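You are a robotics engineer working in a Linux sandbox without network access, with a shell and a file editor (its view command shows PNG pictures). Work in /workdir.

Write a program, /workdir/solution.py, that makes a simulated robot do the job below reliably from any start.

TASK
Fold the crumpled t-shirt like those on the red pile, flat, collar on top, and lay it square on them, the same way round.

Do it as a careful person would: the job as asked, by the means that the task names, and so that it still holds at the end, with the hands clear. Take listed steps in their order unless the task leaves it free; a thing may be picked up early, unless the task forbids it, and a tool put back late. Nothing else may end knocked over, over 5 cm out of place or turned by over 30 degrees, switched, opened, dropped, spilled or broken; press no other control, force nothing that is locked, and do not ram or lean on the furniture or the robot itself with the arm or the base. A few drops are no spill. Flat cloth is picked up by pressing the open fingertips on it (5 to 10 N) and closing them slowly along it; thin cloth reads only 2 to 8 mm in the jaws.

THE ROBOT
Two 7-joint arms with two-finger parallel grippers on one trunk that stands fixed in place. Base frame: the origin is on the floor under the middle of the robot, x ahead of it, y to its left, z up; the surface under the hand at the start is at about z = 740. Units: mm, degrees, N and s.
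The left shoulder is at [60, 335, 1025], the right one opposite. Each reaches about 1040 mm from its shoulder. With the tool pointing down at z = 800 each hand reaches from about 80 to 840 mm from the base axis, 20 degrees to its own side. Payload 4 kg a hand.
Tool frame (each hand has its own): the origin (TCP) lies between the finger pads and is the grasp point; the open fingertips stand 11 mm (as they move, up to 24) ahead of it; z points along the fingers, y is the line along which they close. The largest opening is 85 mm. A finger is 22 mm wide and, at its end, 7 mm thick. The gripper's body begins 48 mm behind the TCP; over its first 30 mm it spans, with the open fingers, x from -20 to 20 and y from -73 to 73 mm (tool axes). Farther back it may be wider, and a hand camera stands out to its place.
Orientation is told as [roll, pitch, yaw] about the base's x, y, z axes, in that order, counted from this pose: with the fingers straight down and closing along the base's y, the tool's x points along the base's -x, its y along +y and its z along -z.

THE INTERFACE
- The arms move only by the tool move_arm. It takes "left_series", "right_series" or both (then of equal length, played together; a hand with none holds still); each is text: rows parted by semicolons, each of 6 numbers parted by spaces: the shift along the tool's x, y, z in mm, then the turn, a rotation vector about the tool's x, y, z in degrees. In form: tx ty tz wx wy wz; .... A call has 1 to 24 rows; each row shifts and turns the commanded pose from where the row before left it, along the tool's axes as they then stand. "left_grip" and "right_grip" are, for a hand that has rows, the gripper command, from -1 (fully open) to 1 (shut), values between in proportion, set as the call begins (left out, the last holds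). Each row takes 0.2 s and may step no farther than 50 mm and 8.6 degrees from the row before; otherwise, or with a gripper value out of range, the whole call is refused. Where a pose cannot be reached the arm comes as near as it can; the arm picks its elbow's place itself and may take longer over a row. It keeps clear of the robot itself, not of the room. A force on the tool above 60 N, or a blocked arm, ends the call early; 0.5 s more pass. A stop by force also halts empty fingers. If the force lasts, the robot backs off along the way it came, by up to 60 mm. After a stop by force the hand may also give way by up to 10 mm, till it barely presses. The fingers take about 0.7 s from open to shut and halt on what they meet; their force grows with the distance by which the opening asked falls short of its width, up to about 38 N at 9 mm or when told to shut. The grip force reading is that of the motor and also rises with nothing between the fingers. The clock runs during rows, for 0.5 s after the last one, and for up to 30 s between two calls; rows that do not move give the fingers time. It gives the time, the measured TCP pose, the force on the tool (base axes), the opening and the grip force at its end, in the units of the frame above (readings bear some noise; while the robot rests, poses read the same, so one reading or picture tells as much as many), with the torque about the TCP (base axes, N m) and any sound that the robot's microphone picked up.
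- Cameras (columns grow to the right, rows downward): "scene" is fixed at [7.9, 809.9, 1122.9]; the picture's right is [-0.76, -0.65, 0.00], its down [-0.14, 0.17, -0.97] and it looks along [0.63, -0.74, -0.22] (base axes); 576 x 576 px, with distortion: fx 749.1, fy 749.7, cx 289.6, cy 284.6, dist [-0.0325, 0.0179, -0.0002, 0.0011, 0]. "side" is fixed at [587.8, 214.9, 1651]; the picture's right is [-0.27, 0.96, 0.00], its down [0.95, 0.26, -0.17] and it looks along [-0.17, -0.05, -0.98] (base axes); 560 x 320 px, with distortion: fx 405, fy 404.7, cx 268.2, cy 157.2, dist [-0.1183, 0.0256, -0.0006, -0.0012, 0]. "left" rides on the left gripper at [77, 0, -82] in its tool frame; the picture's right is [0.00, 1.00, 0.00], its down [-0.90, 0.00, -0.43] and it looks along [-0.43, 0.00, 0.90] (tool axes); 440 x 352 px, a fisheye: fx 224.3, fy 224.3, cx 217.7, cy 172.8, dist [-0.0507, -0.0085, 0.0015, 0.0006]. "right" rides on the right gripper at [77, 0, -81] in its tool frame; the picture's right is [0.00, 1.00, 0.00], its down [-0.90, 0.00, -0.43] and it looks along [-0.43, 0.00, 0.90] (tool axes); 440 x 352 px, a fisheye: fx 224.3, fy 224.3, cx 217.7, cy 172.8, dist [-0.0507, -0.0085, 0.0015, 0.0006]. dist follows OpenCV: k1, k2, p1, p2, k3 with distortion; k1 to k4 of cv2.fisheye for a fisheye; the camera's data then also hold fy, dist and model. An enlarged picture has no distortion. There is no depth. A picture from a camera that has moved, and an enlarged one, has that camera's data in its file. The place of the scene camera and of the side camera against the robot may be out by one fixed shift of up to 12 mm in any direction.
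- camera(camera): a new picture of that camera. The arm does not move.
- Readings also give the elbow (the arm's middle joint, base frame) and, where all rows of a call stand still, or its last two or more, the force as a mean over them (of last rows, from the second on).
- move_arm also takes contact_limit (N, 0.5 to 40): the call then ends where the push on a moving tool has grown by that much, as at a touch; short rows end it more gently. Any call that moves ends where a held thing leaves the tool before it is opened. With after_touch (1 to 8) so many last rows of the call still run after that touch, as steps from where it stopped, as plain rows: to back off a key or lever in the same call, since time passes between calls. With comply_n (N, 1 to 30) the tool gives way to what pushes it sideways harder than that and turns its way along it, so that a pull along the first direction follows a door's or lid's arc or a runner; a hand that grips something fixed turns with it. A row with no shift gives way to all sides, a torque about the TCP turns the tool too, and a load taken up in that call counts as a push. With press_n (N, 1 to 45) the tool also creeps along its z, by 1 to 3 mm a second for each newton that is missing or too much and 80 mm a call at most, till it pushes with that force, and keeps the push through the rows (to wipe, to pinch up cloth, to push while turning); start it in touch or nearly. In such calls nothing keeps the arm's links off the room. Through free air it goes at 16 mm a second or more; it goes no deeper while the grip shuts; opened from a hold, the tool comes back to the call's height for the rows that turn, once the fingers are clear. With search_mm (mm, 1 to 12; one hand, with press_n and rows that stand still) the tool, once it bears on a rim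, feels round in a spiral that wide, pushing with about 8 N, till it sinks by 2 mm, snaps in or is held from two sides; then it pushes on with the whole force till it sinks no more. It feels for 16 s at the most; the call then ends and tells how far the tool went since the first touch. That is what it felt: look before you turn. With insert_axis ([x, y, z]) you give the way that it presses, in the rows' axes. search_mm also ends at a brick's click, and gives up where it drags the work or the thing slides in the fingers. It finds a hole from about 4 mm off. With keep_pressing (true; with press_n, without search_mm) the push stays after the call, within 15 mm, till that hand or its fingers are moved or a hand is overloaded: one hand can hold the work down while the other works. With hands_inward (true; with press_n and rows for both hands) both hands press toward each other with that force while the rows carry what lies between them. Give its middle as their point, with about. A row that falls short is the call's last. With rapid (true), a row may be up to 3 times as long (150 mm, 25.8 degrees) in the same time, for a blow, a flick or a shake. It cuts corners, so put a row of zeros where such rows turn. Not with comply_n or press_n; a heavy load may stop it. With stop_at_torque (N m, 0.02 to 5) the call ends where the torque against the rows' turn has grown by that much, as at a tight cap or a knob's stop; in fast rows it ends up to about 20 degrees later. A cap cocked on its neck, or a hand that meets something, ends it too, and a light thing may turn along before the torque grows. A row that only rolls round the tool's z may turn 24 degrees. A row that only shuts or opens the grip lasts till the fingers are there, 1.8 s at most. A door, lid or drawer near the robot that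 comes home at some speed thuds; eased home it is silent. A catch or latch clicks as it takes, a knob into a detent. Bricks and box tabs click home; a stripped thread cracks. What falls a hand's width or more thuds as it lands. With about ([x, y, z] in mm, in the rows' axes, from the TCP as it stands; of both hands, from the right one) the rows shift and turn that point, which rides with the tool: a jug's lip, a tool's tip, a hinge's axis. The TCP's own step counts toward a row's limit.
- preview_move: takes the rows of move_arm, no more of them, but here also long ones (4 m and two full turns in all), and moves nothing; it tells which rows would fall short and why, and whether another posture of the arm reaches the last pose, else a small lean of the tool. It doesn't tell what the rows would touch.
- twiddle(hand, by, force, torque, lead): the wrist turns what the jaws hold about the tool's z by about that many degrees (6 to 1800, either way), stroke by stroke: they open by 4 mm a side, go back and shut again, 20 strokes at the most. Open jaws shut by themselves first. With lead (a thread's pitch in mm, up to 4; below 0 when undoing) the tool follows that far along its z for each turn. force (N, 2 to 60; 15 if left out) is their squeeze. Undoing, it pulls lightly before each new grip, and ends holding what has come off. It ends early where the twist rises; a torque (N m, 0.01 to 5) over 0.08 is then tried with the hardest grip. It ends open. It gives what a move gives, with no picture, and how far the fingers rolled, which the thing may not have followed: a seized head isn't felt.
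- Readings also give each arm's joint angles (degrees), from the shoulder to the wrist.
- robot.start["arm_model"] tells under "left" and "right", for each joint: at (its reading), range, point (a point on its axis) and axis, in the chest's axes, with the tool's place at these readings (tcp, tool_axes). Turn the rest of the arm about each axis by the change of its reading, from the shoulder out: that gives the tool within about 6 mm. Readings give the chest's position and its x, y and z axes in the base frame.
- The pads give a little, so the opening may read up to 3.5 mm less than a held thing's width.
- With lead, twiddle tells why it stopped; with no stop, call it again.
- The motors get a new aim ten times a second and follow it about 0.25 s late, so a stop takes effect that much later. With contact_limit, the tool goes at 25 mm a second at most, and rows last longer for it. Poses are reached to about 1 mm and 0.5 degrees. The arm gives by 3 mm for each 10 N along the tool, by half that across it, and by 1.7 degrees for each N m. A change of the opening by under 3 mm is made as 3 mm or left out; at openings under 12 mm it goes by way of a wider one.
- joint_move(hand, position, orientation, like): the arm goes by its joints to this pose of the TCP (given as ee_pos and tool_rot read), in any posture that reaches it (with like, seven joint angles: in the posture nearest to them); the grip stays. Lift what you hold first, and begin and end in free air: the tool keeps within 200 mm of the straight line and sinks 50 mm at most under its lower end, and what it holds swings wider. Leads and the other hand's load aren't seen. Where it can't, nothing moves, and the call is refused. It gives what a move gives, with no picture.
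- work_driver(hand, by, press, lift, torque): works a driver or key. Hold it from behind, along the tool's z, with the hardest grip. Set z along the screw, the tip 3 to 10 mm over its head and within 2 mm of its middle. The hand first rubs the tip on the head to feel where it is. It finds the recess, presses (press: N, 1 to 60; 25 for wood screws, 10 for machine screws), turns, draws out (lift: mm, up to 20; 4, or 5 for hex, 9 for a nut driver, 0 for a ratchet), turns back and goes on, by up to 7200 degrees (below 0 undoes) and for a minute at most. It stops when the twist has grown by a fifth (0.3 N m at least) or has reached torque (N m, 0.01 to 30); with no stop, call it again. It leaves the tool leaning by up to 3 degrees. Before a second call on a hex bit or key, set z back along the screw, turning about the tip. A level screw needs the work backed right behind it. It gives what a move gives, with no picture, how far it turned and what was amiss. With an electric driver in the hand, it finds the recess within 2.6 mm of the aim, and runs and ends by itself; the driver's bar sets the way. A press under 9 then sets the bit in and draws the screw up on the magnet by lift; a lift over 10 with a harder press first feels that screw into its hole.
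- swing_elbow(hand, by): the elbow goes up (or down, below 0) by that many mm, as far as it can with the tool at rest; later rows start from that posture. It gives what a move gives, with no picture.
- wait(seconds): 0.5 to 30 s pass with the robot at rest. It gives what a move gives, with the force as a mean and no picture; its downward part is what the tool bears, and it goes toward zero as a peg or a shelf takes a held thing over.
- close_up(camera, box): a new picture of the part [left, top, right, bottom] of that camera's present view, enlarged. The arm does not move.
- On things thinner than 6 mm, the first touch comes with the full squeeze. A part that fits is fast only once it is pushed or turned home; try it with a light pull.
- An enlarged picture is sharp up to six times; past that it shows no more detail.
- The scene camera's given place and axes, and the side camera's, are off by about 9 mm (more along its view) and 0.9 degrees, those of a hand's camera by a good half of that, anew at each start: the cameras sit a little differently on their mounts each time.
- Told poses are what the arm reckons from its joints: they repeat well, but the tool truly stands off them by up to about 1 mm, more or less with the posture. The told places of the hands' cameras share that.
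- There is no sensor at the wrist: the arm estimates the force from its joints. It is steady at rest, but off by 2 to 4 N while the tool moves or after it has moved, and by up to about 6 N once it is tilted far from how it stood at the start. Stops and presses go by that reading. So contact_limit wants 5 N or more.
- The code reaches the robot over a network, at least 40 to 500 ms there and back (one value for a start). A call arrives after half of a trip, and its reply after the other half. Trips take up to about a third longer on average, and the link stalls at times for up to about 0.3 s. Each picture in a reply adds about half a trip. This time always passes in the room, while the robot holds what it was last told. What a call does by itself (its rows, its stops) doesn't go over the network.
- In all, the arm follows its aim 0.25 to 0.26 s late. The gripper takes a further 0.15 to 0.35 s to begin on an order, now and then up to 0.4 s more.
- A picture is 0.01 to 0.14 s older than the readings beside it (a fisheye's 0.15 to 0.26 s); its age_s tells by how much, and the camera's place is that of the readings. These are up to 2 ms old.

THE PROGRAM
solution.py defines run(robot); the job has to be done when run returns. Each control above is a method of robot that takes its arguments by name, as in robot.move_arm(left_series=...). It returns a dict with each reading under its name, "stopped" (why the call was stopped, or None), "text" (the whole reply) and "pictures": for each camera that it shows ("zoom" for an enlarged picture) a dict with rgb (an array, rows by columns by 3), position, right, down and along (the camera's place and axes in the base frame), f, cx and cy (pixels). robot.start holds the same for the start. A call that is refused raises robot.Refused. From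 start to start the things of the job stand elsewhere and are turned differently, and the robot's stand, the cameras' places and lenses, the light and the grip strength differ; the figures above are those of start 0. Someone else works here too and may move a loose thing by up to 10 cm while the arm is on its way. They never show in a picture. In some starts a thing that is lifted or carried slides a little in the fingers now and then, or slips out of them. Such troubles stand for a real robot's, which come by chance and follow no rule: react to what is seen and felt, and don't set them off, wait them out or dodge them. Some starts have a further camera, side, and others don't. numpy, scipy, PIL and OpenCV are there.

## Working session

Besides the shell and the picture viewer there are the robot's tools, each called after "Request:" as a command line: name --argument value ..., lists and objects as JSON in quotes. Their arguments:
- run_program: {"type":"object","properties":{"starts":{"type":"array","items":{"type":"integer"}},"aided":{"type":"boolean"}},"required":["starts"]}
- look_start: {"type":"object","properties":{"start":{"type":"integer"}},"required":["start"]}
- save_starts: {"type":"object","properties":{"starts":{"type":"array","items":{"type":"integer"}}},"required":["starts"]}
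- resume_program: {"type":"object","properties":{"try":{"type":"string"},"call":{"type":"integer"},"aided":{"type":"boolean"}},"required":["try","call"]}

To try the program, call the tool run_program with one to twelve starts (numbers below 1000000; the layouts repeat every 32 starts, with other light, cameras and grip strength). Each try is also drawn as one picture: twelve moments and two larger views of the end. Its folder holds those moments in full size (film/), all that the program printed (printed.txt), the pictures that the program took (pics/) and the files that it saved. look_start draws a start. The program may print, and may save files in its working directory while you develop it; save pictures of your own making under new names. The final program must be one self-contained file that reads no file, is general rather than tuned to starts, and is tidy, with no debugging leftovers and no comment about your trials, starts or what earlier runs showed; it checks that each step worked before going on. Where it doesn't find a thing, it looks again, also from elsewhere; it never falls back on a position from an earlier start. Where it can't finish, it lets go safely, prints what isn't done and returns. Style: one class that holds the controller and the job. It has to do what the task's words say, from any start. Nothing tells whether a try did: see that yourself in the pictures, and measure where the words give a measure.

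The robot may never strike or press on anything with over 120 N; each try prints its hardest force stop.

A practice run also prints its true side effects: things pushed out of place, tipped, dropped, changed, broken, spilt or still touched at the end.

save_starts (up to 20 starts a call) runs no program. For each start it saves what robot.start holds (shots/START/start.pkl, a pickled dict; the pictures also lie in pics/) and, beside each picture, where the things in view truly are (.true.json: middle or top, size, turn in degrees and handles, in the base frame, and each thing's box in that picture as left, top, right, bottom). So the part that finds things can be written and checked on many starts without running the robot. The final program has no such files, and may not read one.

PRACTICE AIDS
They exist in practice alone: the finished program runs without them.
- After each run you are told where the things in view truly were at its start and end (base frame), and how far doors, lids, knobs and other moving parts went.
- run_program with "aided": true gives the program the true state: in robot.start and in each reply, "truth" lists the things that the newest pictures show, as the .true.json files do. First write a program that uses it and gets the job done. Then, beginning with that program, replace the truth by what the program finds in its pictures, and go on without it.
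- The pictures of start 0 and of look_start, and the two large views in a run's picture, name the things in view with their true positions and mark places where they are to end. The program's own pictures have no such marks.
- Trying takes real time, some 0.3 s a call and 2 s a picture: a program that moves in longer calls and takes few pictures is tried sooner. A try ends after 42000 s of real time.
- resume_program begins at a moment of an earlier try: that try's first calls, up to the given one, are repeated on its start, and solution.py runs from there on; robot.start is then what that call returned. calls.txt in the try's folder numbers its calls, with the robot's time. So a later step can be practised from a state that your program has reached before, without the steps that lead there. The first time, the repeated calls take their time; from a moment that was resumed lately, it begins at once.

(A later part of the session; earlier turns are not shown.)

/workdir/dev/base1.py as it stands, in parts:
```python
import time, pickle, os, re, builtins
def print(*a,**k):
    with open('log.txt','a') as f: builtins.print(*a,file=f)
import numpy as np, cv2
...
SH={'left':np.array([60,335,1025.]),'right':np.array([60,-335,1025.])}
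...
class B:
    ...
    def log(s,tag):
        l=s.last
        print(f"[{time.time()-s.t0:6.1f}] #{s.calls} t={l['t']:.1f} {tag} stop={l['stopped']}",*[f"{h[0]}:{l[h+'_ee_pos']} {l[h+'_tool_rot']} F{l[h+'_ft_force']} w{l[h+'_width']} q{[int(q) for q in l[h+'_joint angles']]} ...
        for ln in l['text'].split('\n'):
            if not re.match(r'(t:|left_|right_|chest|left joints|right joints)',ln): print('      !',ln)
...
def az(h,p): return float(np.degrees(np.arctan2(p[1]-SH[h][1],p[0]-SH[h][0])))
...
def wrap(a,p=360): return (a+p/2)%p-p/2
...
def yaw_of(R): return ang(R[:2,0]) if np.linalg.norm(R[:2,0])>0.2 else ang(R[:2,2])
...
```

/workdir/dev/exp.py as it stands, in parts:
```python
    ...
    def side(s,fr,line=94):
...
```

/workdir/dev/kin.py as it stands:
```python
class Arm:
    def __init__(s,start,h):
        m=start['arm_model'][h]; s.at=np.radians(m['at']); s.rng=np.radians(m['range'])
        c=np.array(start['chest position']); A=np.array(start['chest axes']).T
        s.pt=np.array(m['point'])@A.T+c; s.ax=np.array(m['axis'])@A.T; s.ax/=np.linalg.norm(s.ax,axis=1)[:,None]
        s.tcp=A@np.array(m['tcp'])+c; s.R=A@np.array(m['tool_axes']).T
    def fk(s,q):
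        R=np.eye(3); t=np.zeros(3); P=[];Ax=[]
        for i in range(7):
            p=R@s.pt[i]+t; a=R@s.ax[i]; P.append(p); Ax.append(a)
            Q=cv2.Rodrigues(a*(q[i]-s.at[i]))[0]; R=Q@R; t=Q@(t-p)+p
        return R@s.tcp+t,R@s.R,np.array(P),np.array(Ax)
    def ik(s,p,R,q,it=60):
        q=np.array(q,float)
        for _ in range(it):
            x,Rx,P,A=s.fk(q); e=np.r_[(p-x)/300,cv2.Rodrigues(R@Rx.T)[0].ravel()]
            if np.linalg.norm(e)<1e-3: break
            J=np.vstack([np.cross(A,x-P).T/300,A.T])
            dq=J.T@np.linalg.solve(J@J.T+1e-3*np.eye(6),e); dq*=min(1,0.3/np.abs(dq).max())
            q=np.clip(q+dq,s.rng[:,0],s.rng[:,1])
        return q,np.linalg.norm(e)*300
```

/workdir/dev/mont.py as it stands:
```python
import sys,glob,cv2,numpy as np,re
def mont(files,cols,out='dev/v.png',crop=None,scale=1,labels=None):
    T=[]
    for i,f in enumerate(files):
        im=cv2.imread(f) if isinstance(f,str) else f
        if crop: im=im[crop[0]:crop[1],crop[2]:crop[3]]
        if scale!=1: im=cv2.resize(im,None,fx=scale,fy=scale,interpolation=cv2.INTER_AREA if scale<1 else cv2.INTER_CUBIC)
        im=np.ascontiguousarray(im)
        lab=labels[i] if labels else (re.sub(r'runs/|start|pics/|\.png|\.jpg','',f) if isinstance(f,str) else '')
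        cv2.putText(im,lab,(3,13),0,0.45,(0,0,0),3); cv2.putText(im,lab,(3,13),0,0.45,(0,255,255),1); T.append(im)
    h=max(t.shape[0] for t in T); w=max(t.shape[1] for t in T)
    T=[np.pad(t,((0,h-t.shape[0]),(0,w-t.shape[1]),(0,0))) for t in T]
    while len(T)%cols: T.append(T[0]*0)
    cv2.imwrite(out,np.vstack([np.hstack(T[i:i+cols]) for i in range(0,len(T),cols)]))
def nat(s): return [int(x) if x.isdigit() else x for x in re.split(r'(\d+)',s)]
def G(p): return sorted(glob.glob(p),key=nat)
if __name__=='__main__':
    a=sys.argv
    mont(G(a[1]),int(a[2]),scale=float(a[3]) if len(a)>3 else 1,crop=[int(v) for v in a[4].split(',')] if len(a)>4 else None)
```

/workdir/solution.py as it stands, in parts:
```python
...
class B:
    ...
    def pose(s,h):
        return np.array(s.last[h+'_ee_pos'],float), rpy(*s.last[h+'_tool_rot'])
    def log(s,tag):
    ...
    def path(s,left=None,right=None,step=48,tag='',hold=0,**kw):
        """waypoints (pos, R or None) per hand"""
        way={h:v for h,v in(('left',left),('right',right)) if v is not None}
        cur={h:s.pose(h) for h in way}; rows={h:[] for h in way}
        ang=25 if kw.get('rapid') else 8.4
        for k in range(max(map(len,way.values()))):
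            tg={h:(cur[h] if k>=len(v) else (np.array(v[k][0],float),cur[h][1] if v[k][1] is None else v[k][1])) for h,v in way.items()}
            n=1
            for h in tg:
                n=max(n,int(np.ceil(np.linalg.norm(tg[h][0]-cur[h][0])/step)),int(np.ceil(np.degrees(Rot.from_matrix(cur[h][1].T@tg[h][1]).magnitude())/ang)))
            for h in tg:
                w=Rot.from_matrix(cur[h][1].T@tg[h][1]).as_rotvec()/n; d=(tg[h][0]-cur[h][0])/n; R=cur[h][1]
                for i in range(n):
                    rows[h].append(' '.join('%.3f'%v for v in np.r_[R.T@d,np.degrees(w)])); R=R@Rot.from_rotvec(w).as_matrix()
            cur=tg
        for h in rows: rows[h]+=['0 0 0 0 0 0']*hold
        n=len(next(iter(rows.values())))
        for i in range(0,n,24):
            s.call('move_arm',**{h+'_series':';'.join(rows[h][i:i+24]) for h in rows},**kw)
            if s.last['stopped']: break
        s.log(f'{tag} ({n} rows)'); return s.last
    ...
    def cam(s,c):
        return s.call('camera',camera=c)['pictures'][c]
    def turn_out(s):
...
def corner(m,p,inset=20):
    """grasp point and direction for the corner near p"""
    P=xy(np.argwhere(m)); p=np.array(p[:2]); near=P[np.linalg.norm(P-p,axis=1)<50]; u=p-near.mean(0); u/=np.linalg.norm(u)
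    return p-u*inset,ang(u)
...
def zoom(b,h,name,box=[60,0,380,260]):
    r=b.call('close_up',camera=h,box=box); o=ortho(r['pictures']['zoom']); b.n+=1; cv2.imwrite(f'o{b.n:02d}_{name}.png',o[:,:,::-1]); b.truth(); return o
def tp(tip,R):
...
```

View /workdir/dev/v.png

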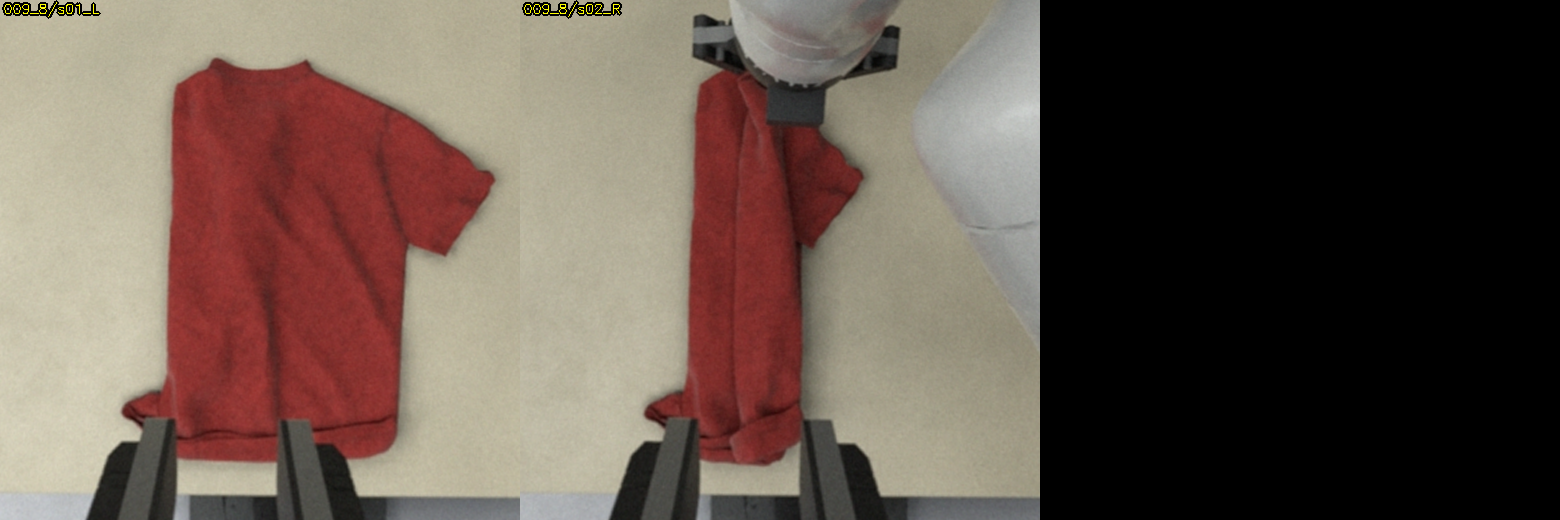

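View /workdir/runs/009_start8/film.png

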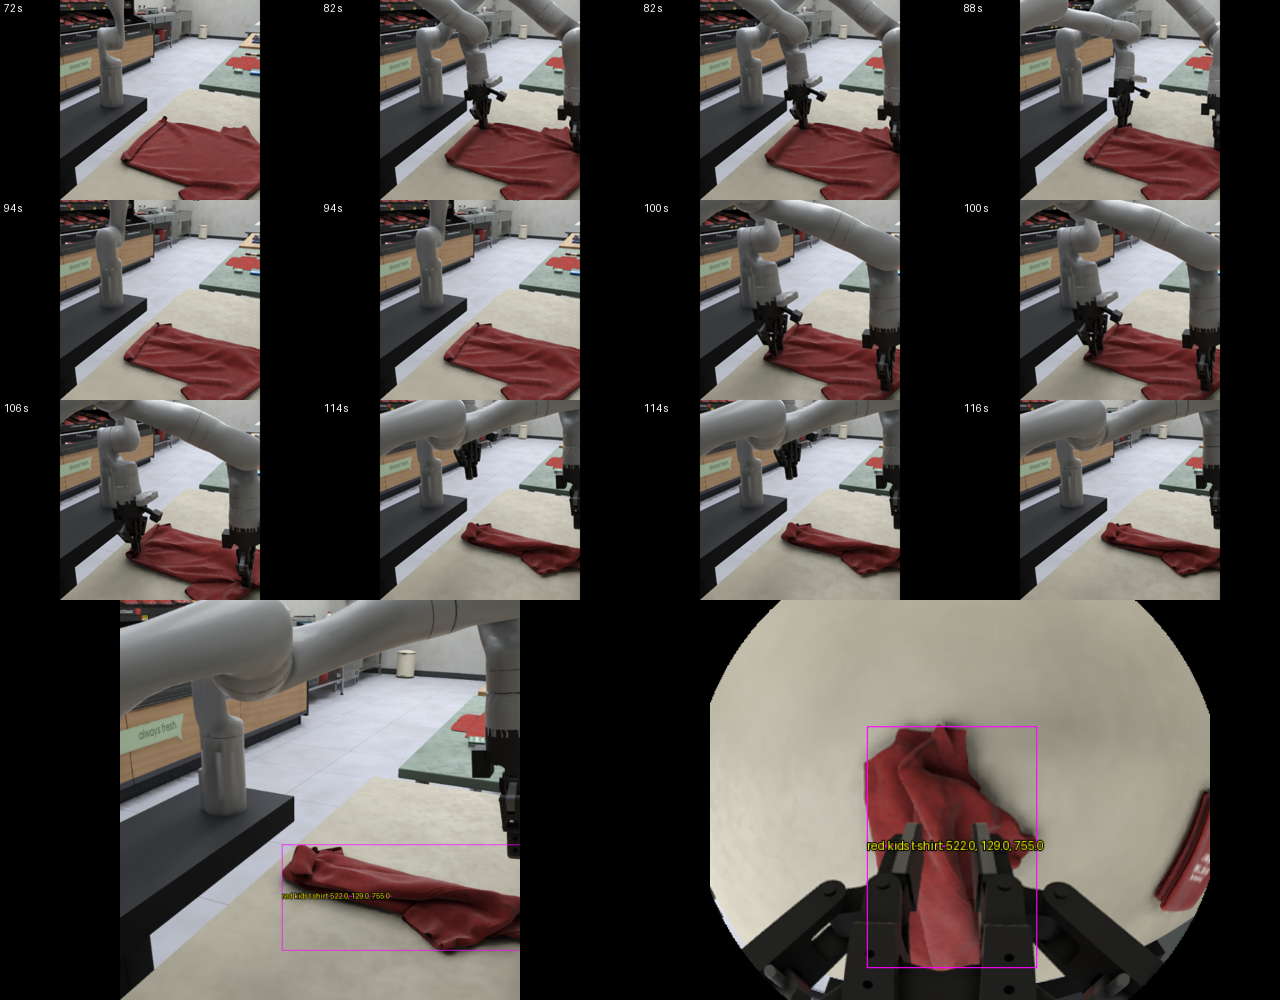

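```bash
cd /workdir; cat > dev/t.py <<'E'
import pickle,re,glob,numpy as np,cv2,sys
exec(open('dev/base1.py').read().replace("def print(*a,**k):\n    with open('log.txt','a') as f: builtins.print(*a,file=f)",""))
exec(open('dev/kin.py').read())
s=pickle.load(open('shots/8/start.pkl','rb'))
A={h:Arm(s,h) for h in SH}
for h in SH:
    x,R,P,Ax=A[h].fk(np.zeros(7)); print(h,np.round(P),np.round(x),np.degrees(A[h].rng).round())
for f in ['runs/008_start8/log.txt','runs/009_start8/log.txt','runs/006_start8/log.txt']:
  for ln in open(f):
    m=re.findall(r'q\[(.*?)\]',ln)
    if not m: continue
    out=[]
    for h,q in zip(SH,m):
        q=np.radians([float(v) for v in q.split(',')]); x,R,P,Ax=A[h].fk(q)
        S=SH[h]; E=P[3]; W=x-309.5*R[:,2]; n=(W-S)/np.linalg.norm(W-S); e=E-S-n*((E-S)@n); up=np.array([0,0,1.])-n*n[2]; side=np.cross([0,0,1],n)
        sw=np.degrees(np.arctan2(e@side/np.linalg.norm(side),e@up/np.linalg.norm(up)))
        out.append(f'{h[0]} d{np.linalg.norm(W-S):4.0f} sw{sw:4.0f} q7{np.degrees(q[6]):5.0f} yaw-az{wrap(yaw_of(R)-az(h,W)):5.0f}')
    print(ln[9:32],*out)
E
python3 dev/t.py
```

```text
left [[  60.  330.  896.]
 [  60.  336. 1025.]
 [  60.  342. 1235.]
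 [  60.  336. 1445.]
 [  60.  329. 1654.]
 [  60.  329. 1760.]
 [  60.  329. 1927.]] [  60.  329. 2069.] [[-175.  175.]
 [-126.  126.]
 [-175.  175.]
 [   2.  145.]
 [-175.  175.]
 [-117.  117.]
 [-175.  175.]]
right [[  60. -330.  896.]
 [  60. -335. 1025.]
 [  60. -342. 1235.]
 [  60. -335. 1445.]
 [  60. -329. 1654.]
 [  60. -329. 1760.]
 [  60. -329. 1927.]] [  60. -329. 2069.] [[-175.  175.]
 [-126.  126.]
 [-175.  175.]
 [   2.  145.]
 [-175.  175.]
 [-117.  117.]
 [-175.  175.]]
#3 t=75.5 pre (6 rows)  l d 579 sw -24 q7  -67 yaw-az   88 r d 515 sw  -9 q7   54 yaw-az   32
#4 t=77.3 down (3 rows) l d 567 sw -24 q7  -65 yaw-az   88 r d 505 sw -13 q7   57 yaw-az   31
#5 t=82.9 shut stop=Non l d 567 sw -24 q7  -65 yaw-az   88 r d 505 sw -13 q7   57 yaw-az   31
#6 t=85.5 fold (10 rows l d 695 sw -42 q7 -113 yaw-az  125 r d 376 sw -48 q7   72 yaw-az   45
#7 t=87.6 open stop=Non l d 693 sw -42 q7 -113 yaw-az  125 r d 376 sw -48 q7   72 yaw-az   45
#8 t=90.9 up (7 rows) s l d 620 sw   1 q7  -29 yaw-az   31 r d 502 sw  -3 q7    6 yaw-az    7
#11 t=93.3 park (3 rows l d 401 sw   0 q7   50 yaw-az  -45 r d 502 sw  -3 q7    6 yaw-az    7
#12 t=96.7 pre (4 rows) l d 356 sw  16 q7  103 yaw-az  -59 r d 596 sw  30 q7  -90 yaw-az -114
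#13 t=97.9 down (3 rows l d 350 sw  30 q7  109 yaw-az  -60 r d 585 sw  29 q7  -87 yaw-az -113
#14 t=103.4 shut stop=N l d 350 sw  29 q7  109 yaw-az  -60 r d 585 sw  29 q7  -88 yaw-az -114
#15 t=107.3 fold (10 ro l d 303 sw  46 q7  116 yaw-az  -80 r d 739 sw -39 q7 -128 yaw-az -133
#16 t=108.7 open stop=N l d 303 sw  46 q7  116 yaw-az  -80 r d 739 sw -39 q7 -128 yaw-az -133
#17 t=110.9 up (6 rows) l d 313 sw  35 q7  109 yaw-az  -84 r d 739 sw -39 q7 -128 yaw-az -133
#18 t=114.6 view (5 row l d 619 sw   8 q7  -33 yaw-az   30 r d 739 sw -39 q7 -128 yaw-az -133
#1 t=75.3 pre (5 rows)  l d 601 sw -12 q7    0 yaw-az   11 r d 611 sw   8 q7  -64 yaw-az  -67
#2 t=76.5 down (3 rows) l d 593 sw -11 q7    0 yaw-az   12 r d 600 sw   8 q7  -64 yaw-az  -67
#3 t=82.0 shut stop=Non l d 593 sw -11 q7    0 yaw-az   12 r d 600 sw   8 q7  -64 yaw-az  -67
#4 t=86.4 tuck (18 rows l d 583 sw   1 q7   19 yaw-az    3 r d 701 sw  11 q7  -67 yaw-az  -68
#5 t=87.5 open stop=Non l d 583 sw   1 q7   19 yaw-az    3 r d 703 sw  11 q7  -67 yaw-az  -68
#6 t=94.1 up (7 rows) s l d 606 sw  13 q7  -38 yaw-az   32 r d 502 sw   0 q7   10 yaw-az    8
#9 t=96.1 park (3 rows) l d 343 sw  -0 q7   -7 yaw-az    8 r d 502 sw   0 q7   10 yaw-az    8
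#10 t=99.0 pre (5 rows) l d 411 sw  10 q7  -72 yaw-az   49 r d 672 sw  22 q7  -23 yaw-az  -34
#11 t=100.2 down (3 row l d 397 sw   7 q7  -78 yaw-az   48 r d 664 sw  23 q7  -22 yaw-az  -34
#12 t=105.8 shut stop=N l d 397 sw   7 q7  -78 yaw-az   48 r d 662 sw  22 q7  -22 yaw-az  -34
#13 t=109.7 tuck (18 ro l d 351 sw   8 q7  -57 yaw-az   37 r d 738 sw   9 q7  -39 yaw-az  -41
#14 t=110.8 open stop=N l d 351 sw   8 q7  -57 yaw-az   37 r d 738 sw   9 q7  -39 yaw-az  -41
#15 t=114.3 up (7 rows) l d 403 sw   4 q7  -44 yaw-az   37 r d 738 sw -42 q7  -39 yaw-az  -41
#16 t=115.8 view (4 row l d 604 sw   7 q7  -34 yaw-az   31 r d 738 sw -42 q7  -39 yaw-az  -41
#1 t=7.4 home stop=None l d 590 sw   0 q7   10 yaw-az   -9 r d 563 sw -36 q7  139 yaw-az  164
#2 t=14.6 home stop=Non l d 590 sw   0 q7   10 yaw-az   -9 r d 590 sw  -1 q7    9 yaw-az    8
#3 t=16.6 look (5 rows) l d 590 sw   0 q7   10 yaw-az   -9 r d 707 sw -10 q7  -15 yaw-az  -13
#5 t=18.3 pre (3 rows)  l d 590 sw   0 q7   10 yaw-az   -9 r d 685 sw   0 q7  -66 yaw-az  -67
#6 t=19.3 down (2 rows) l d 590 sw   0 q7   10 yaw-az   -9 r d 675 sw   0 q7  -66 yaw-az  -67
#7 t=24.9 shut stop=Non l d 590 sw   0 q7   10 yaw-az   -9 r d 673 sw   0 q7  -66 yaw-az  -67
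#9 t=33.4 hang lay (36  l d 618 sw  -4 q7   42 yaw-az  -38 r d 495 sw  -4 q7  -27 yaw-az  -24
#10 t=35.5 look (4 rows l d 533 sw   0 q7   30 yaw-az  -28 r d 495 sw  -4 q7  -27 yaw-az  -24
#12 t=38.3 pre (3 rows) l d 414 sw   7 q7   48 yaw-az  -57 r d 495 sw  -4 q7  -27 yaw-az  -24
#13 t=39.3 down (2 rows l d 400 sw   6 q7   45 yaw-az  -56 r d 495 sw  -4 q7  -27 yaw-az  -24
#14 t=41.5 shut stop=No l d 400 sw   6 q7   45 yaw-az  -56 r d 495 sw  -4 q7  -27 yaw-az  -24
#15 t=44.4 lift (12 row l d 658 sw  10 q7   75 yaw-az  -80 r d 691 sw  -2 q7  -28 yaw-az  -30
#16 t=47.4 lay (12 rows l d 286 sw   4 q7   62 yaw-az  -78 r d 366 sw  -1 q7  -49 yaw-az  -47
#17 t=48.8 open stop=No l d 286 sw   5 q7   63 yaw-az  -79 r d 366 sw  -2 q7  -49 yaw-az  -48
#18 t=52.0 up (6 rows)  l d 645 sw  -5 q7  -25 yaw-az   30 r d 504 sw   0 q7    9 yaw-az    8
#20 t=55.0 pre (4 rows) l d 537 sw -13 q7  -45 yaw-az   59 r d 580 sw  14 q7  -62 yaw-az  -75
#21 t=56.7 down (2 rows l d 529 sw -12 q7  -43 yaw-az   60 r d 568 sw  13 q7  -60 yaw-az  -75
#22 t=59.3 shut stop=No l d 524 sw -12 q7  -43 yaw-az   60 r d 568 sw  13 q7  -60 yaw-az  -75
#23 t=63.4 lift (14 row l d 709 sw -17 q7  -45 yaw-az   57 r d 705 sw  16 q7  -66 yaw-az  -78
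#24 t=67.6 lay (14 rows l d 296 sw  -5 q7  -35 yaw-az   61 r d 416 sw   8 q7  -76 yaw-az  -95
#25 t=68.8 open stop=No l d 296 sw  -5 q7  -35 yaw-az   61 r d 421 sw   8 q7  -76 yaw-az  -94
#26 t=72.0 up (6 rows)  l d 645 sw  -7 q7  -24 yaw-az   30 r d 502 sw   0 q7   10 yaw-az    8
```

```bash
mkdir -p /workdir/dev/src; cd /workdir; cat > dev/src/a_head.py <<'E'
"""Folds a crumpled t-shirt like those on the pile and lays it square on them.

A hand pose is six numbers: the place of the fingertips, then yaw (the side that the
hand's camera is on), pitch (about the closing line) and roll, in degrees.
"""
import itertools

import cv2
import numpy as np
from scipy import ndimage, optimize
from scipy.spatial.transform import Rotation

HANDS = ("left", "right")
OTHER = {"left": "right", "right": "left"}
SIDE = {"left": 1, "right": -1}

# The arms.
SHOULDER = {"left": np.array([60.0, 335.0, 1025.0]), "right": np.array([60.0, -335.0, 1025.0])}
UPPER_ARM, FOREARM, HAND_LENGTH, FINGERTIP = 420.0, 315.0, 309.5, 24.0
# Balls that cover a hand: place in the tool's axes, and radius.
HAND_BALLS = np.array([(0, 0, -245, 46), (0, 0, -185, 46), (0, 0, -130, 44), (0, 35, -70, 32),
                       (0, -35, -70, 32), (77, 0, -90, 28), (58, 22, -175, 26),
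                       (58, -22, -175, 26), (0, 0, -10, 22)], float)
RADII = np.r_[55, 62, 68, 62, 56, 52, 50, HAND_BALLS[:, 3]]


def unit(degrees):
    a = np.radians(degrees)
    return np.stack([np.cos(a), np.sin(a)], -1)


def heading(v):
    return np.degrees(np.arctan2(v[..., 1], v[..., 0]))


def wrap(degrees, period=360):
    return (degrees + period / 2) % period - period / 2


def length(v):
    return np.linalg.norm(v, axis=-1)


def tip_offset(axes):
    """From the TCP to the point under the fingertips that is level with their lowest edge."""
    offset = FINGERTIP * axes[..., 2]
    offset[..., 2] -= 11 * np.abs(axes[..., 2, 0]) + 4 * np.abs(axes[..., 2, 1])
    return offset


def tool_frame(pose):
    """The TCP and the tool's axes (as columns) of one hand pose or of many."""
    pose = np.asarray(pose, float)
    angles = pose[..., [3, 5, 4]].reshape(-1, 3) * [1, 1, -1]
    axes = Rotation.from_euler("ZXY", angles, degrees=True).as_matrix() * [1, -1, -1]
    axes = axes.reshape(pose.shape[:-1] + (3, 3))
    return pose[..., :3] - tip_offset(axes), axes


def arm_model(hand, pose, floor):
    """Ball centres along an arm, and by how far it is past each of its own limits."""
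    tcp, axes = tool_frame(pose)
    shoulder = SHOULDER[hand]
    wrist = tcp - HAND_LENGTH * axes[..., 2]
    reach = length(wrist - shoulder)
    out = (wrist - shoulder) / reach[..., None]
    span = np.clip(reach, 200, UPPER_ARM + FOREARM - 2)[..., None]
    along = (UPPER_ARM ** 2 - FOREARM ** 2 + span ** 2) / (2 * span)
    up = np.array([0, 0, 1.0]) - out * out[..., 2:]
    elbow = shoulder + along * out + np.sqrt(UPPER_ARM ** 2 - along ** 2) * up / length(up)[..., None]
    links = [shoulder + t * (elbow - shoulder) for t in (0.35, 0.7, 1)]
    links += [elbow + t * (wrist - elbow) for t in (0.25, 0.5, 0.75, 1)]
    palm = tcp[..., None, :] + HAND_BALLS[:, :3] @ np.swapaxes(axes, -1, -2)
    forearm = (wrist - elbow) / length(wrist - elbow)[..., None]
    bend = np.degrees(np.arccos(np.clip((forearm * axes[..., 2]).sum(-1), -1, 1)))
    twist = np.abs(wrap(pose[..., 3] - heading(pose[..., :2] - shoulder[:2])))
    low = (floor + 10 + HAND_BALLS[:-1, 3] - palm[..., :-1, 2]).max(-1)
    excess = np.stack([(reach - 720) / 2, (300 - reach) / 4, (bend - 106) / 1.5,
                       (twist - 125) / 4, low / 2], -1)
    return np.concatenate([np.stack(links, -2), palm], -2), np.maximum(excess, 0)


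def strain(poses, floor):
    """By how far both arms are past their limits or too near each other, at each pose."""
    (left, a), (right, b) = (arm_model(hand, poses[hand], floor) for hand in HANDS)
    square = ((left ** 2).sum(-1)[..., :, None] + (right ** 2).sum(-1)[..., None, :]
              - 2 * left @ np.swapaxes(right, -1, -2))
    gap = np.sqrt(np.maximum(square, 1)) - RADII[:, None] - RADII
    return np.concatenate([a, b, np.maximum(25 - gap.min(-1), 0) / 4], -1)


def ease(wanted, give, floor, rounds=10):
    """Turns the hands as little as needed for both arms to follow their tracks.

    wanted and give hold, for each hand, poses and the degrees by which each angle may
    readily differ. Returns the poses, the cost of the changes and the strain that is left.
    """
    base = np.stack([wanted[hand] for hand in HANDS])
    scale = np.stack([give[hand] for hand in HANDS])
    free = np.flatnonzero(scale > 0)

    def poses_at(x):
        change = np.zeros((len(x), scale.size))
        change[:, free] = x
        change = change.reshape((-1,) + scale.shape) * scale
        return base + np.concatenate([0 * change, change], -1), change

    def residuals(x):
        poses, change = poses_at(x)
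        limits = strain(dict(zip(HANDS, np.swapaxes(poses, 0, 1))), floor)
        drift = np.diff(change, axis=2) / [30, 18, 30]
        return np.hstack([x, drift.reshape(len(x), -1), limits.reshape(len(x), -1)])

    x = np.zeros(len(free))
    for _ in range(rounds):
        r = residuals(x + np.vstack([0 * x, 1e-3 * np.eye(len(x))]))
        jacobian = (r[1:] - r[0]).T / 1e-3
        step = -np.linalg.solve(jacobian.T @ jacobian, jacobian.T @ r[0])
        tries = x + np.array([0, 0.05, 0.15, 0.35, 0.65, 1])[:, None] * step
        costs = (residuals(tries) ** 2).sum(1)
        x = tries[costs.argmin()]
        if costs.min() > 0.995 * costs[0]:
            break
    poses = dict(zip(HANDS, poses_at(x[None])[0][0]))
    return poses, float(costs.min()), float(strain(poses, floor).max())


def turned_round(track):
    """The same track with the hand's camera on the other side."""
    return np.asarray(track, float) * [1, 1, 1, 1, -1, -1] + [0, 0, 0, 180, 0, 0]


def best_plan(tracks, give, floor, orders=(HANDS, HANDS[::-1])):
    """Shares two tracks out between the hands in the way that suits the arms best."""
    plans = []
    for order in orders:
        for flips in itertools.product((False, True), repeat=2):
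            wanted = {hand: turned_round(track) if flip else np.array(track, float)
                      for hand, track, flip in zip(order, tracks, flips)}
            twist = [np.abs(wrap(w[:, 3] - heading(w[:, :2] - SHOULDER[hand][:2]))).max()
                     for hand, w in wanted.items()]
            if max(twist) < 165:
                poses, cost, left = ease(wanted, {hand: give for hand in HANDS}, floor)
                plans.append((cost + sum(twist) / 200, left, poses))
    return min(plans, key=lambda plan: plan[0]) if plans else (np.inf, np.inf, None)

E
cat > dev/t.py <<'E'
import time
exec(open('dev/src/a_head.py').read())
np.set_printoptions(suppress=True,precision=0,linewidth=150)
def place(fr,q):
    o,a=fr; q=np.asarray(q,float); return o+q[...,:1]*unit(a+90)-q[...,1:]*unit(a)
def tuck(fr,s):
    T=[]
    for y in(40,400):
        T.append([[*place(fr,(s*(94+dx),y)),740+z,fr[1],0,-s*r] for dx,z,r in((0,60,0),(0,0,0),(-150,160,0),(-60,55,20),(0,6,30),(0,70,15))])
    give=np.array([(20,40,10),(15,40,0),(15,40,30),(15,40,20),(15,40,20),(30,40,40)],float)
    return T,give
for c,a in(((520,104),0),((520,104),90),((520,104),45),((520,104),-45),((500,350),0),((500,350),90),((500,350),45),((500,350),-45),((480,500),0),((480,500),90),((480,500),45)):
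    fr=(np.array(c)+208*unit(a),a)
    for s in(1,-1):
        t=time.time(); cost,left,P=best_plan(*tuck(fr,s),740); print(c,a,s,'cost %.1f left %.1f t %.2f'%(cost,left,time.time()-t),P['left'][1],P['right'][1],P['right'][2,3:],P['right'][4,3:])
E
python3 dev/t.py
```

```text
(520, 104) 0 1 cost 1.3 left 0.0 t 0.13 [688. 198. 740.   0.   3.   0.] [328. 198. 740.  -0.  -5.   0.] [-0. -4.  2.] [  2.   2. -25.]
(520, 104) 0 -1 cost 1.1 left 0.0 t 0.06 [688.  10. 740.   0.   2.   0.] [328.  10. 740.   0.   3.   0.] [0. 4. 3.] [ 0.  2. 30.]
(520, 104) 90 1 cost 1.7 left 0.0 t 0.14 [426. 272. 740. 270.  -3.   0.] [426. -88. 740.  90.   0.   0.] [90.  0.  0.] [ 90.   0. -30.]
(520, 104) 90 -1 cost 1.3 left 0.4 t 0.12 [614. 272. 740. 270.  -0.   0.] [614. -88. 740.  90.  -1.   0.] [90. -1. -1.] [90. -2. 20.]
(520, 104) 45 1 cost 0.3 left 0.0 t 0.08 [572. 289. 740.  45.   0.   0.] [318.  35. 740.  45.   0.   0.] [45.  0.  0.] [ 45.   0. -30.]
(520, 104) 45 -1 cost 1.6 left 0.0 t 0.08 [705. 156. 740.  45.   4.   0.] [451. -98. 740.  45.  -0.   0.] [45.  0.  0.] [45.  0. 30.]
(520, 104) -45 1 cost 14.4 left 0.8 t 0.10 [451. 306. 740. -45.   4.   0.] [705.  52. 740. -40.  25.   0.] [-43.  31.   1.] [-27.  63. -24.]
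(520, 104) -45 -1 cost 0.6 left 0.0 t 0.07 [318. 173. 740. -45.   0.   0.] [572. -81. 740. -45.   1.   0.] [-45.   1.   4.] [-45.   1.  30.]
(500, 350) 0 1 cost 59.4 left 2.9 t 0.10 [668. 444. 740.  -0.  19.   0.] [308. 444. 740.  66.  17.   0.] [13. 10. 13.] [14. 41.  2.]
(500, 350) 0 -1 cost 2.3 left 0.0 t 0.08 [668. 256. 740.  -0.   9.   0.] [308. 256. 740. 180.   8.   0.] [180.   8. -20.] [180.   4. -31.]
(500, 350) 90 1 cost 0.7 left 0.0 t 0.12 [406. 518. 740.  90.  -2.   0.] [406. 158. 740.  90.   1.   0.] [90.  1. -1.] [ 90.   1. -30.]
(500, 350) 90 -1 cost 2.5 left 0.0 t 0.15 [594. 518. 740.  90.   0.   0.] [594. 158. 740.  90.   7.   0.] [90. 10. -1.] [81. 22. 20.]
(500, 350) 45 1 cost 1.1 left 0.2 t 0.08 [552. 535. 740.  45.   1.   0.] [298. 281. 740.  45.   4.   0.] [45.  6.  0.] [ 47.  13. -37.]
(500, 350) 45 -1 cost 0.5 left 0.0 t 0.07 [685. 402. 740.  45.   3.   0.] [431. 148. 740.  45.   0.   0.] [45.  0.  0.] [45.  0. 30.]
(500, 350) -45 1 cost 60.4 left 2.6 t 0.19 [685. 298. 740. 122.  26.   0.] [431. 552. 740.  90.  55.   0.] [128.  44.  -3.] [106.  44. -24.]
(500, 350) -45 -1 cost 5.5 left 0.0 t 0.10 [298. 419. 740. -45. -18.   0.] [552. 165. 740. 135.  -0.   0.] [135.  -0. -28.] [135.  -0. -32.]
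(480, 500) 0 1 cost 119.7 left 4.6 t 0.16 [648. 594. 740.  -0.  22.   0.] [288. 594. 740.  51.  53.   0.] [18.  3. 23.] [ 2. -3. 50.]
(480, 500) 0 -1 cost 46.7 left 3.1 t 0.16 [648. 406. 740.  -7.  29.   0.] [288. 406. 740.  66.  10.   0.] [11. 12. 39.] [ 1.  3. 34.]
(480, 500) 90 1 cost 1.9 left 0.0 t 0.11 [386. 668. 740.  90.   0.   0.] [386. 308. 740.  90.   0.   0.] [ 90.  13. -15.] [ 90.   6. -31.]
(480, 500) 90 -1 cost 27.1 left 2.4 t 0.11 [574. 668. 740.  90.   2.   0.] [574. 308. 740. 284. -37.   0.] [294. -26.  -7.] [277. -34.  15.]
(480, 500) 45 1 cost 10.6 left 0.8 t 0.10 [532. 685. 740.  39.  25.   0.] [278. 431. 740.  67.  14.   0.] [49. 12.  5.] [ 53.  29. -28.]
(480, 500) 45 -1 cost 1.1 left 0.1 t 0.09 [665. 552. 740.  45.  -5.   0.] [411. 298. 740.  45.  12.   0.] [45. 16.  2.] [45.  8. 30.]
```

```bash
cd /workdir; cat > dev/src/b_see.py <<'E'

# Top views: GRID millimetres a pixel, x up and y to the left, from this corner.
GRID, CORNER, VIEW_SHAPE = 2.0, np.array([1100.0, 1100.0]), (500, 1050)

# Half the outline of the open shirt: millimetres from its middle line and down from the collar.
HALF_OUTLINE = np.array([(0, 12), (25, 9), (49, 0), (75, 17), (130, 40), (185, 68), (240, 102),
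                         (193, 177), (156, 175), (153, 416)], float)
OUTLINE = np.vstack([HALF_OUTLINE, HALF_OUTLINE[:0:-1] * [-1, 1]])
HALF_BODY, SHIRT_LENGTH = HALF_OUTLINE[-1]


def project(picture, points):
    """Pixels of points in the base frame; those out of sight get negative ones."""
    d = points - np.asarray(picture["position"])
    x, y, z = (d @ np.asarray(picture[axis]) for axis in ("right", "down", "along"))
    if picture.get("model") == "fisheye":
        radius = np.hypot(x, y) + 1e-9
        angle = np.arctan2(radius, z)
        scale = angle * np.polyval([*picture["dist"][::-1], 1], angle ** 2) / radius
        hidden = angle > 1.3
    else:
        scale, hidden = 1 / np.maximum(z, 1e-6), z <= 0
    pixels = np.stack([x * scale * picture["f"] + picture["cx"],
                       y * scale * picture.get("fy", picture["f"]) + picture["cy"]], -1)
    pixels[hidden] = -1e4
    return pixels


def to_table(cells):
    return CORNER - GRID * np.asarray(cells, float)


def to_cells(points):
    return (CORNER - np.asarray(points, float)) / GRID


def top_view(picture, height):
    """The picture as it falls on a level plane; black where it shows nothing."""
    points = to_table(np.moveaxis(np.indices(VIEW_SHAPE), 0, -1))
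    pixels = project(picture, np.dstack([points, np.full(VIEW_SHAPE, height)])).astype(np.float32)
    return cv2.remap(np.ascontiguousarray(picture["rgb"]), pixels[..., 0], pixels[..., 1], cv2.INTER_LINEAR)


def red_mask(image):
    r, g, b = np.moveaxis(cv2.GaussianBlur(image.astype(np.float32), (0, 0), 0.8), -1, 0)
    return (r > 1.55 * g + 5) & (r > 1.4 * b + 5)


def place(frame, points):
    """Shirt coordinates on the table, for a frame of (x, y of the collar, heading)."""
    points = np.asarray(points, float)
    return frame[:2] + points[..., :1] * unit(frame[2] + 90) - points[..., 1:] * unit(frame[2])


def resample(polygon, spacing):
    ring = np.vstack([polygon, polygon[:1]])
    run = np.r_[0, np.cumsum(length(np.diff(ring, axis=0)))]
    at = np.linspace(0, run[-1], int(run[-1] / spacing), endpoint=False)
    return np.stack([np.interp(at, run, ring[:, k]) for k in (0, 1)], -1)


def edge_distance(mask):
    """A function that gives the distance of table points from the mask's edge, negative inside."""
    inside = mask.astype(np.uint8)
    field = GRID * (cv2.distanceTransform(1 - inside, cv2.DIST_L2, 5) - cv2.distanceTransform(inside, cv2.DIST_L2, 5))
    return lambda points: ndimage.map_coordinates(field, np.moveaxis(to_cells(points), -1, 0), order=1, mode="nearest")


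def tucked(points, left, right):
    """Outline points as they lie once the sides beyond these two lines are folded away."""
    x = np.clip(points[:, 0], right, left)
    top = np.interp(np.abs(x), *HALF_OUTLINE[:7].T)
    return np.stack([x, np.maximum(points[:, 1], top)], -1)


def fit_outline(mask, frame, folds=()):
    """Fits the shirt's outline, with the given (side, line) folds, to the mask."""
    distance, points = edge_distance(mask), resample(OUTLINE, 8)

    def misfit(p):
        lines = {1: 999, -1: 999, **{side: line for (side, _), line in zip(folds, p[3:])}}
        return distance(place(p[:3], tucked(points, lines[1], -lines[-1])))

    start = np.r_[frame, [line for _, line in folds]]
    for scale in (15, 4):
        start = optimize.least_squares(misfit, start, loss="cauchy", f_scale=scale,
                                       x_scale=[1, 1, 0.25] + [1] * len(folds), diff_step=1e-3).x
    return start[:3], start[3:], misfit(start)

E
cat > dev/src/c_ctl.py <<'E'

class Trouble(Exception):
    """A step didn't go as planned."""


class ShirtFolder:
    """The controller of both arms, and the job."""

    def __init__(self, robot):
        self.robot = robot
        self.state = dict(robot.start)
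        self.table = 740.0

    # Moving the arms

    def call(self, control, **arguments):
        try:
            reply = getattr(self.robot, control)(**arguments)
        except self.robot.Refused as refusal:
            raise Trouble(f"{control} was refused: {refusal}") from None
        self.state.update(reply)
        return reply

    def pose(self, hand):
        axes = Rotation.from_euler("xyz", self.state[hand + "_tool_rot"], degrees=True).as_matrix() * [-1, 1, -1]
        yaw, roll, pitch = Rotation.from_matrix(axes * [1, -1, -1]).as_euler("ZXY", degrees=True)
        return np.r_[self.state[hand + "_ee_pos"] + tip_offset(axes), yaw, -pitch, roll]

    def rows_for(self, tracks, step, turn):
        """The poses, row by row, that take the hands along their tracks together."""
        stops = {}
        for hand, track in tracks.items():
            stops[hand] = np.vstack([self.pose(hand), track])
            out = heading(stops[hand][:, :2] - SHOULDER[hand][:2])
            stops[hand][:, 3] = out + wrap(stops[hand][:, 3] - out)
        stops = np.stack(list(stops.values()), 1)
        rows = []
        for a, b in zip(stops, stops[1:]):
            for count in itertools.count(1):
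                poses = np.linspace(a, b, count + 1)
                tcp, axes = tool_frame(poses)
                cosine = ((axes[1:] * axes[:-1]).sum((-1, -2)) - 1) / 2
                if length(np.diff(tcp, axis=0)).max() <= step and cosine.min() >= np.cos(np.radians(turn)):
                    break
            rows += list(poses[1:])
        return dict(zip(tracks, np.swapaxes(rows, 0, 1)))

    def series(self, hand, poses):
        tcp, axes = tool_frame(np.vstack([self.pose(hand), poses]))
        back = np.swapaxes(axes[:-1], 1, 2)
        shifts = (back @ np.diff(tcp, axis=0)[..., None])[..., 0]
        turns = Rotation.from_matrix(back @ axes[1:]).as_rotvec(degrees=True)
        return ";".join(" ".join(f"{v:.3f}" for v in row) for row in np.hstack([shifts, turns]))

    def move(self, tracks, step=45, opening=None, rest=0, **options):
        """Takes the hands through their poses; raises Trouble unless they arrive."""
        if step > 50:
            options["rapid"] = True
        if opening is not None:
            options.update({hand + "_grip": 1 - 2 * opening / 85 for hand in tracks})
        rows = self.rows_for(tracks, step, 22 if step > 50 else 7.5)
        rows = {hand: np.vstack([poses] + [poses[-1:]] * rest) for hand, poses in rows.items()}
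        for first in range(0, len(next(iter(rows.values()))), 24):
            part = {hand: poses[first:first + 24] for hand, poses in rows.items()}
            reply = self.call("move_arm", **{hand + "_series": self.series(hand, poses)
                                             for hand, poses in part.items()}, **options)
            if reply["stopped"]:
                raise Trouble(f"the arm stopped: {reply['stopped']}")
            for hand, poses in part.items():
                if length(self.pose(hand)[:3] - poses[-1, :3]) > 14:
                    raise Trouble(f"the {hand} hand fell short")

    def grip(self, hands, opening, **options):
        self.call("move_arm", **{hand + "_series": "0 0 0 0 0 0" for hand in hands},
                  **{hand + "_grip": 1 - 2 * opening / 85 for hand in hands}, **options)

    def holds(self, hand):
        return self.state[hand + "_width"] > 0.7

    def eased(self, tracks, give=(25, 25, 25)):
        """The tracks, with the hands turned as far as reach and clearance demand."""
        count = len(next(iter(tracks.values())))
        wanted = {hand: np.array(tracks.get(hand, [self.pose(hand)] * count), float) for hand in HANDS}
        gives = {hand: np.broadcast_to(give, (count, 3)) * float(hand in tracks) for hand in HANDS}
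        poses = ease(wanted, gives, self.table)[0]
        return {hand: poses[hand] for hand in tracks}

    def parked(self, hand):
        return np.array([330, SIDE[hand] * 620, self.table + 330, SIDE[hand] * 45, 0, 0], float)

    def travel(self, goals, **options):
        """A quick move through free air."""
        self.move(self.eased({hand: [pose] for hand, pose in goals.items()}), step=135, **options)

    def look(self, centre, hand=None, half=300, height=None):
        """A top view of the table round a place, from a hand held over it."""
        hand = hand or ("left" if centre[1] > 0 else "right")
        out = heading(centre - SHOULDER[hand][:2])
        far = length(centre - SHOULDER[hand][:2])
        back = max(45, far - 600)
        pitch = 18 + np.degrees(np.arctan2(back - 45, 520))
        pose = np.r_[centre - back * unit(out), self.table + 440, out, pitch, 0]
        self.travel({hand: pose, OTHER[hand]: self.parked(OTHER[hand])}, opening=85, rest=2)
        picture = self.call("camera", camera=hand)["pictures"][hand]
        height = height or self.table + 3
        rim = project(picture, np.c_[centre + half * unit(np.arange(0, 360, 30)), np.full(12, height)])
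        size = picture["rgb"].shape[1::-1]
        box = np.r_[np.clip(rim.min(0), 0, size), np.clip(rim.max(0), 0, size)]
        return top_view(self.call("close_up", camera=hand, box=[int(v) for v in box])["pictures"]["zoom"], height)

    def pinch(self, plan, opening=32):
        """Goes to the first pose of the plan, comes down to the second and pinches the cloth up."""
        self.move({hand: poses[:1] for hand, poses in plan.items()}, step=135, opening=opening)
        self.move({hand: [poses[1] + [0, 0, 12, 0, 0, 0], poses[1]] for hand, poses in plan.items()})
        self.grip(list(plan), 0)
        if not all(self.holds(hand) for hand in plan):
            raise Trouble("a pinch missed the cloth")

    def carry(self, plan, opening=32, step=40, release=26):
        """Pinches, follows the plan, lets go at its last pose but one and rises to the last."""
        self.pinch(plan, opening)
        self.move({hand: poses[2:-1] for hand, poses in plan.items()}, step=step)
        held = all(self.holds(hand) for hand in plan)
        self.grip(list(plan), release)
        self.move({hand: poses[-1:] for hand, poses in plan.items()})
        return held
E
cat > dev/src/y_dev.py <<'E'

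import time,os,re,builtins,pickle,traceback
np.set_printoptions(suppress=True,precision=1,linewidth=200)
def log(*a):
    with open('log.txt','a') as f: builtins.print(*a,file=f)
class Dev(ShirtFolder):
    def __init__(s,robot):
        super().__init__(robot); s.t0=time.time(); s.n=0; s.calls=0
        m=re.search(r'start(\d+)',os.getcwd()); s.id=int(m.group(1)) if m else -1
    def call(s,control,**kw):
        r=super().call(control,**kw); s.calls+=1; l=s.state
        if control in('camera','close_up'): return r
        st=[f.name for f in traceback.extract_stack()[:-1] if f.filename==traceback.extract_stack()[-1].filename]
        n=max([v.count(';')+1 for k,v in kw.items() if k.endswith('series')]+[0])
        log(f"[{time.time()-s.t0:5.0f}] #{s.calls} t={l['t']:.1f} {'>'.join(st[-3:])} {n}r {l['stopped'] or ''}",*[f"{h[0].upper()}{s.pose(h).round().astype(int).tolist()} F{l[h+'_ft_force']} w{l[h+'_width']}" for h in HANDS if h+'_series' in kw or kw.get('hand')==h])
        for ln in r['text'].split('\n'):
            if not re.match(r'(t:|left_|right_|chest|left joints|right joints)',ln): log('      !',ln)
        return r
    def truth(s):
        t=s.state.get('truth')
        if t is None: return None
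        if isinstance(t,dict): t=t['things']
        for x in t:
            if 'lies_open' in x: log('   truth',{k:v for k,v in x.items() if k not in('name','box','corners')}); return x
    def look(s,centre,*a,**k):
        v=super().look(centre,*a,**k); s.truth(); s.n+=1; s.view=v
        cv2.imwrite(f'v{s.n:02d}.png',v[:,:,::-1]); c=to_cells(centre).astype(int)+200
        cv2.imwrite(f'c{s.n:02d}.png',np.pad(v,((200,200),(200,200),(0,0)))[c[0]-160:c[0]+160,c[1]-160:c[1]+160,::-1]); return v
def blob(v,near):
    l,n=ndimage.label(red_mask(v)); ks=[k for k in range(1,n+1) if (l==k).sum()>1000]
    k=min(ks,key=lambda k:length(to_table(np.argwhere(l==k).mean(0))-near)); return ndimage.binary_fill_holes(l==k)
E
cat > dev/exp.py <<'E'
def hem_lay(b,A,B,mid,a,D=250):
    """A: the corner on the frame's left, B: on its right, as it lies; lay so that the collar heads toward a"""
    a0=heading(A-B)-90; T=[]; z=b.table
    a=a0+wrap(a-a0); hem=mid-208*unit(a)
    for s,C in((1,A),(-1,B)):
        g=C-s*26*unit(a0+90)+12*unit(a0); n=s*D/2*unit(a+90)
        T.append([[*g,z+60,a0,0,0],[*g,z-0.5,a0,0,0],[*(g+60*unit(a0)),z+110,a0,0,0],[*(hem+n+450*unit(a)),z+440,a,0,0],[*(hem+n+470*unit(a)),z+405,a,0,0],[*(hem+n+100*unit(a)),z+55,a,0,0],[*(hem+n+12*unit(a)),z+5,a,0,0],[*(hem+n),z+70,a,0,0]])
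    give=np.array([(20,40,10),(15,40,0),(25,40,30),(25,50,40),(25,50,40),(20,40,30),(15,30,15),(30,40,40)],float)
    c,left,P=best_plan(T,give,z); log('plan',c,left,P); return b.carry(P,step=47,release=30)
def tuck(b,fr,s,line,drag,H):
    T=[];z=b.table
    for y in(42,402):
        T.append([[*place(fr,(s*(line+dx),y)),z+h,fr[2],0,-s*r] for dx,h,r in((0,60,0),(0,-.5,0),(-0.8*H,H,0),(-0.95*H,H-5,0),(drag-85,55,20),(drag-35,20,30),(drag,6,30),(drag-10,70,15))])
    give=np.array([(20,40,10),(15,40,0),(15,40,30),(15,40,30),(15,40,20),(15,40,20),(15,40,20),(30,40,40)],float)
    c,left,P=best_plan(T,give,z); log('plan',c,left,P); return b.carry(P,step=35,opening=30,release=24)
def run(robot):
    b=Dev(robot); t=b.truth(); C=np.array(t['own_corners'])[:,:2]; c=np.array(t['centre'][:2]); A,B=C[:2]
    if (c-B)@unit(heading(A-B)-90)<0: A,B=B,A
    mid=np.array([540,130.])
    hem_lay(b,A,B,mid,90)
    m=blob(b.look(mid),mid); fr,_,e=fit_outline(m,np.r_[mid+208*unit(90),90]); log('fit',fr,np.abs(e).mean())
    tuck(b,fr,-1,94,20,185)
    m=blob(b.look(mid),mid); fr,l,e=fit_outline(m,fr,[(-1,94)]); log('fit',fr,l,np.abs(e).mean())
    tuck(b,fr,1,188-l[0],20,160)
    m=blob(b.look(mid),mid); fr,l,e=fit_outline(m,fr,[(-1,94),(1,94)]); log('fit',fr,l,np.abs(e).mean())
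E
cat > dev/mk.sh <<'E'
cd /workdir; cat dev/src/*.py ${1:-dev/exp.py} > solution.py; python3 -m py_compile solution.py; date
E
sh dev/mk.sh; python3 dev/mont.py 'runs/006_start8/o0*.png' 4 1 100,450,300,700; grep truth runs/006_start8/log.txt
```

```text
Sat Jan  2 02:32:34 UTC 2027
   truth {'centre': [578.0, 24.0, 766.0], 'top_z': 813.0, 'own_corners': [[596.0, 18.0, 741.0], [559.0, 74.0, 741.0], [536.0, 109.0, 745.0], [648.0, -47.0, 741.0]], 'lies_open': 0.24, 'neck': [572.0, 138.0, 741.0]}
   truth {'centre': [578.0, 24.0, 766.0], 'top_z': 813.0, 'own_corners': [[596.0, 18.0, 741.0], [559.0, 74.0, 741.0], [536.0, 109.0, 745.0], [648.0, -47.0, 741.0]], 'lies_open': 0.24, 'neck': [572.0, 138.0, 741.0]}
   truth {'centre': [578.0, 24.0, 766.0], 'top_z': 813.0, 'own_corners': [[596.0, 18.0, 741.0], [559.0, 74.0, 741.0], [536.0, 109.0, 745.0], [648.0, -47.0, 741.0]], 'lies_open': 0.24, 'neck': [572.0, 138.0, 741.0]}
   truth {'centre': [475.0, 63.0, 756.0], 'top_z': 783.0, 'own_corners': [[553.0, 120.0, 764.0], [489.0, 229.0, 746.0], [435.0, 258.0, 741.0], [501.0, -114.0, 765.0]], 'lies_open': 0.34, 'neck': [462.0, 78.0, 773.0]}
   truth {'centre': [475.0, 63.0, 756.0], 'top_z': 783.0, 'own_corners': [[553.0, 120.0, 764.0], [489.0, 229.0, 746.0], [435.0, 258.0, 741.0], [501.0, -114.0, 765.0]], 'lies_open': 0.34, 'neck': [462.0, 78.0, 773.0]}
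   truth {'centre': [395.0, 60.0, 747.0], 'top_z': 772.0, 'own_corners': [[577.0, -98.0, 744.0], [580.0, 216.0, 746.0], [349.0, 289.0, 745.0], [354.0, -126.0, 768.0]], 'lies_open': 0.67, 'neck': [392.0, 74.0, 746.0]}
   truth {'centre': [395.0, 60.0, 747.0], 'top_z': 772.0, 'own_corners': [[577.0, -98.0, 744.0], [580.0, 216.0, 746.0], [349.0, 289.0, 745.0], [354.0, -126.0, 768.0]], 'lies_open': 0.67, 'neck': [392.0, 74.0, 746.0]}
   truth {'centre': [516.0, 104.0, 744.0], 'top_z': 771.0, 'own_corners': [[360.0, -42.0, 765.0], [347.0, 254.0, 768.0], [631.0, 338.0, 746.0], [613.0, -133.0, 750.0]], 'lies_open': 0.9, 'neck': [714.0, 97.0, 742.0]}
   truth {'centre': [516.0, 104.0, 744.0], 'top_z': 771.0, 'own_corners': [[360.0, -42.0, 765.0], [347.0, 254.0, 768.0], [631.0, 338.0, 746.0], [613.0, -133.0, 750.0]], 'lies_open': 0.9, 'neck': [714.0, 97.0, 742.0]}
```

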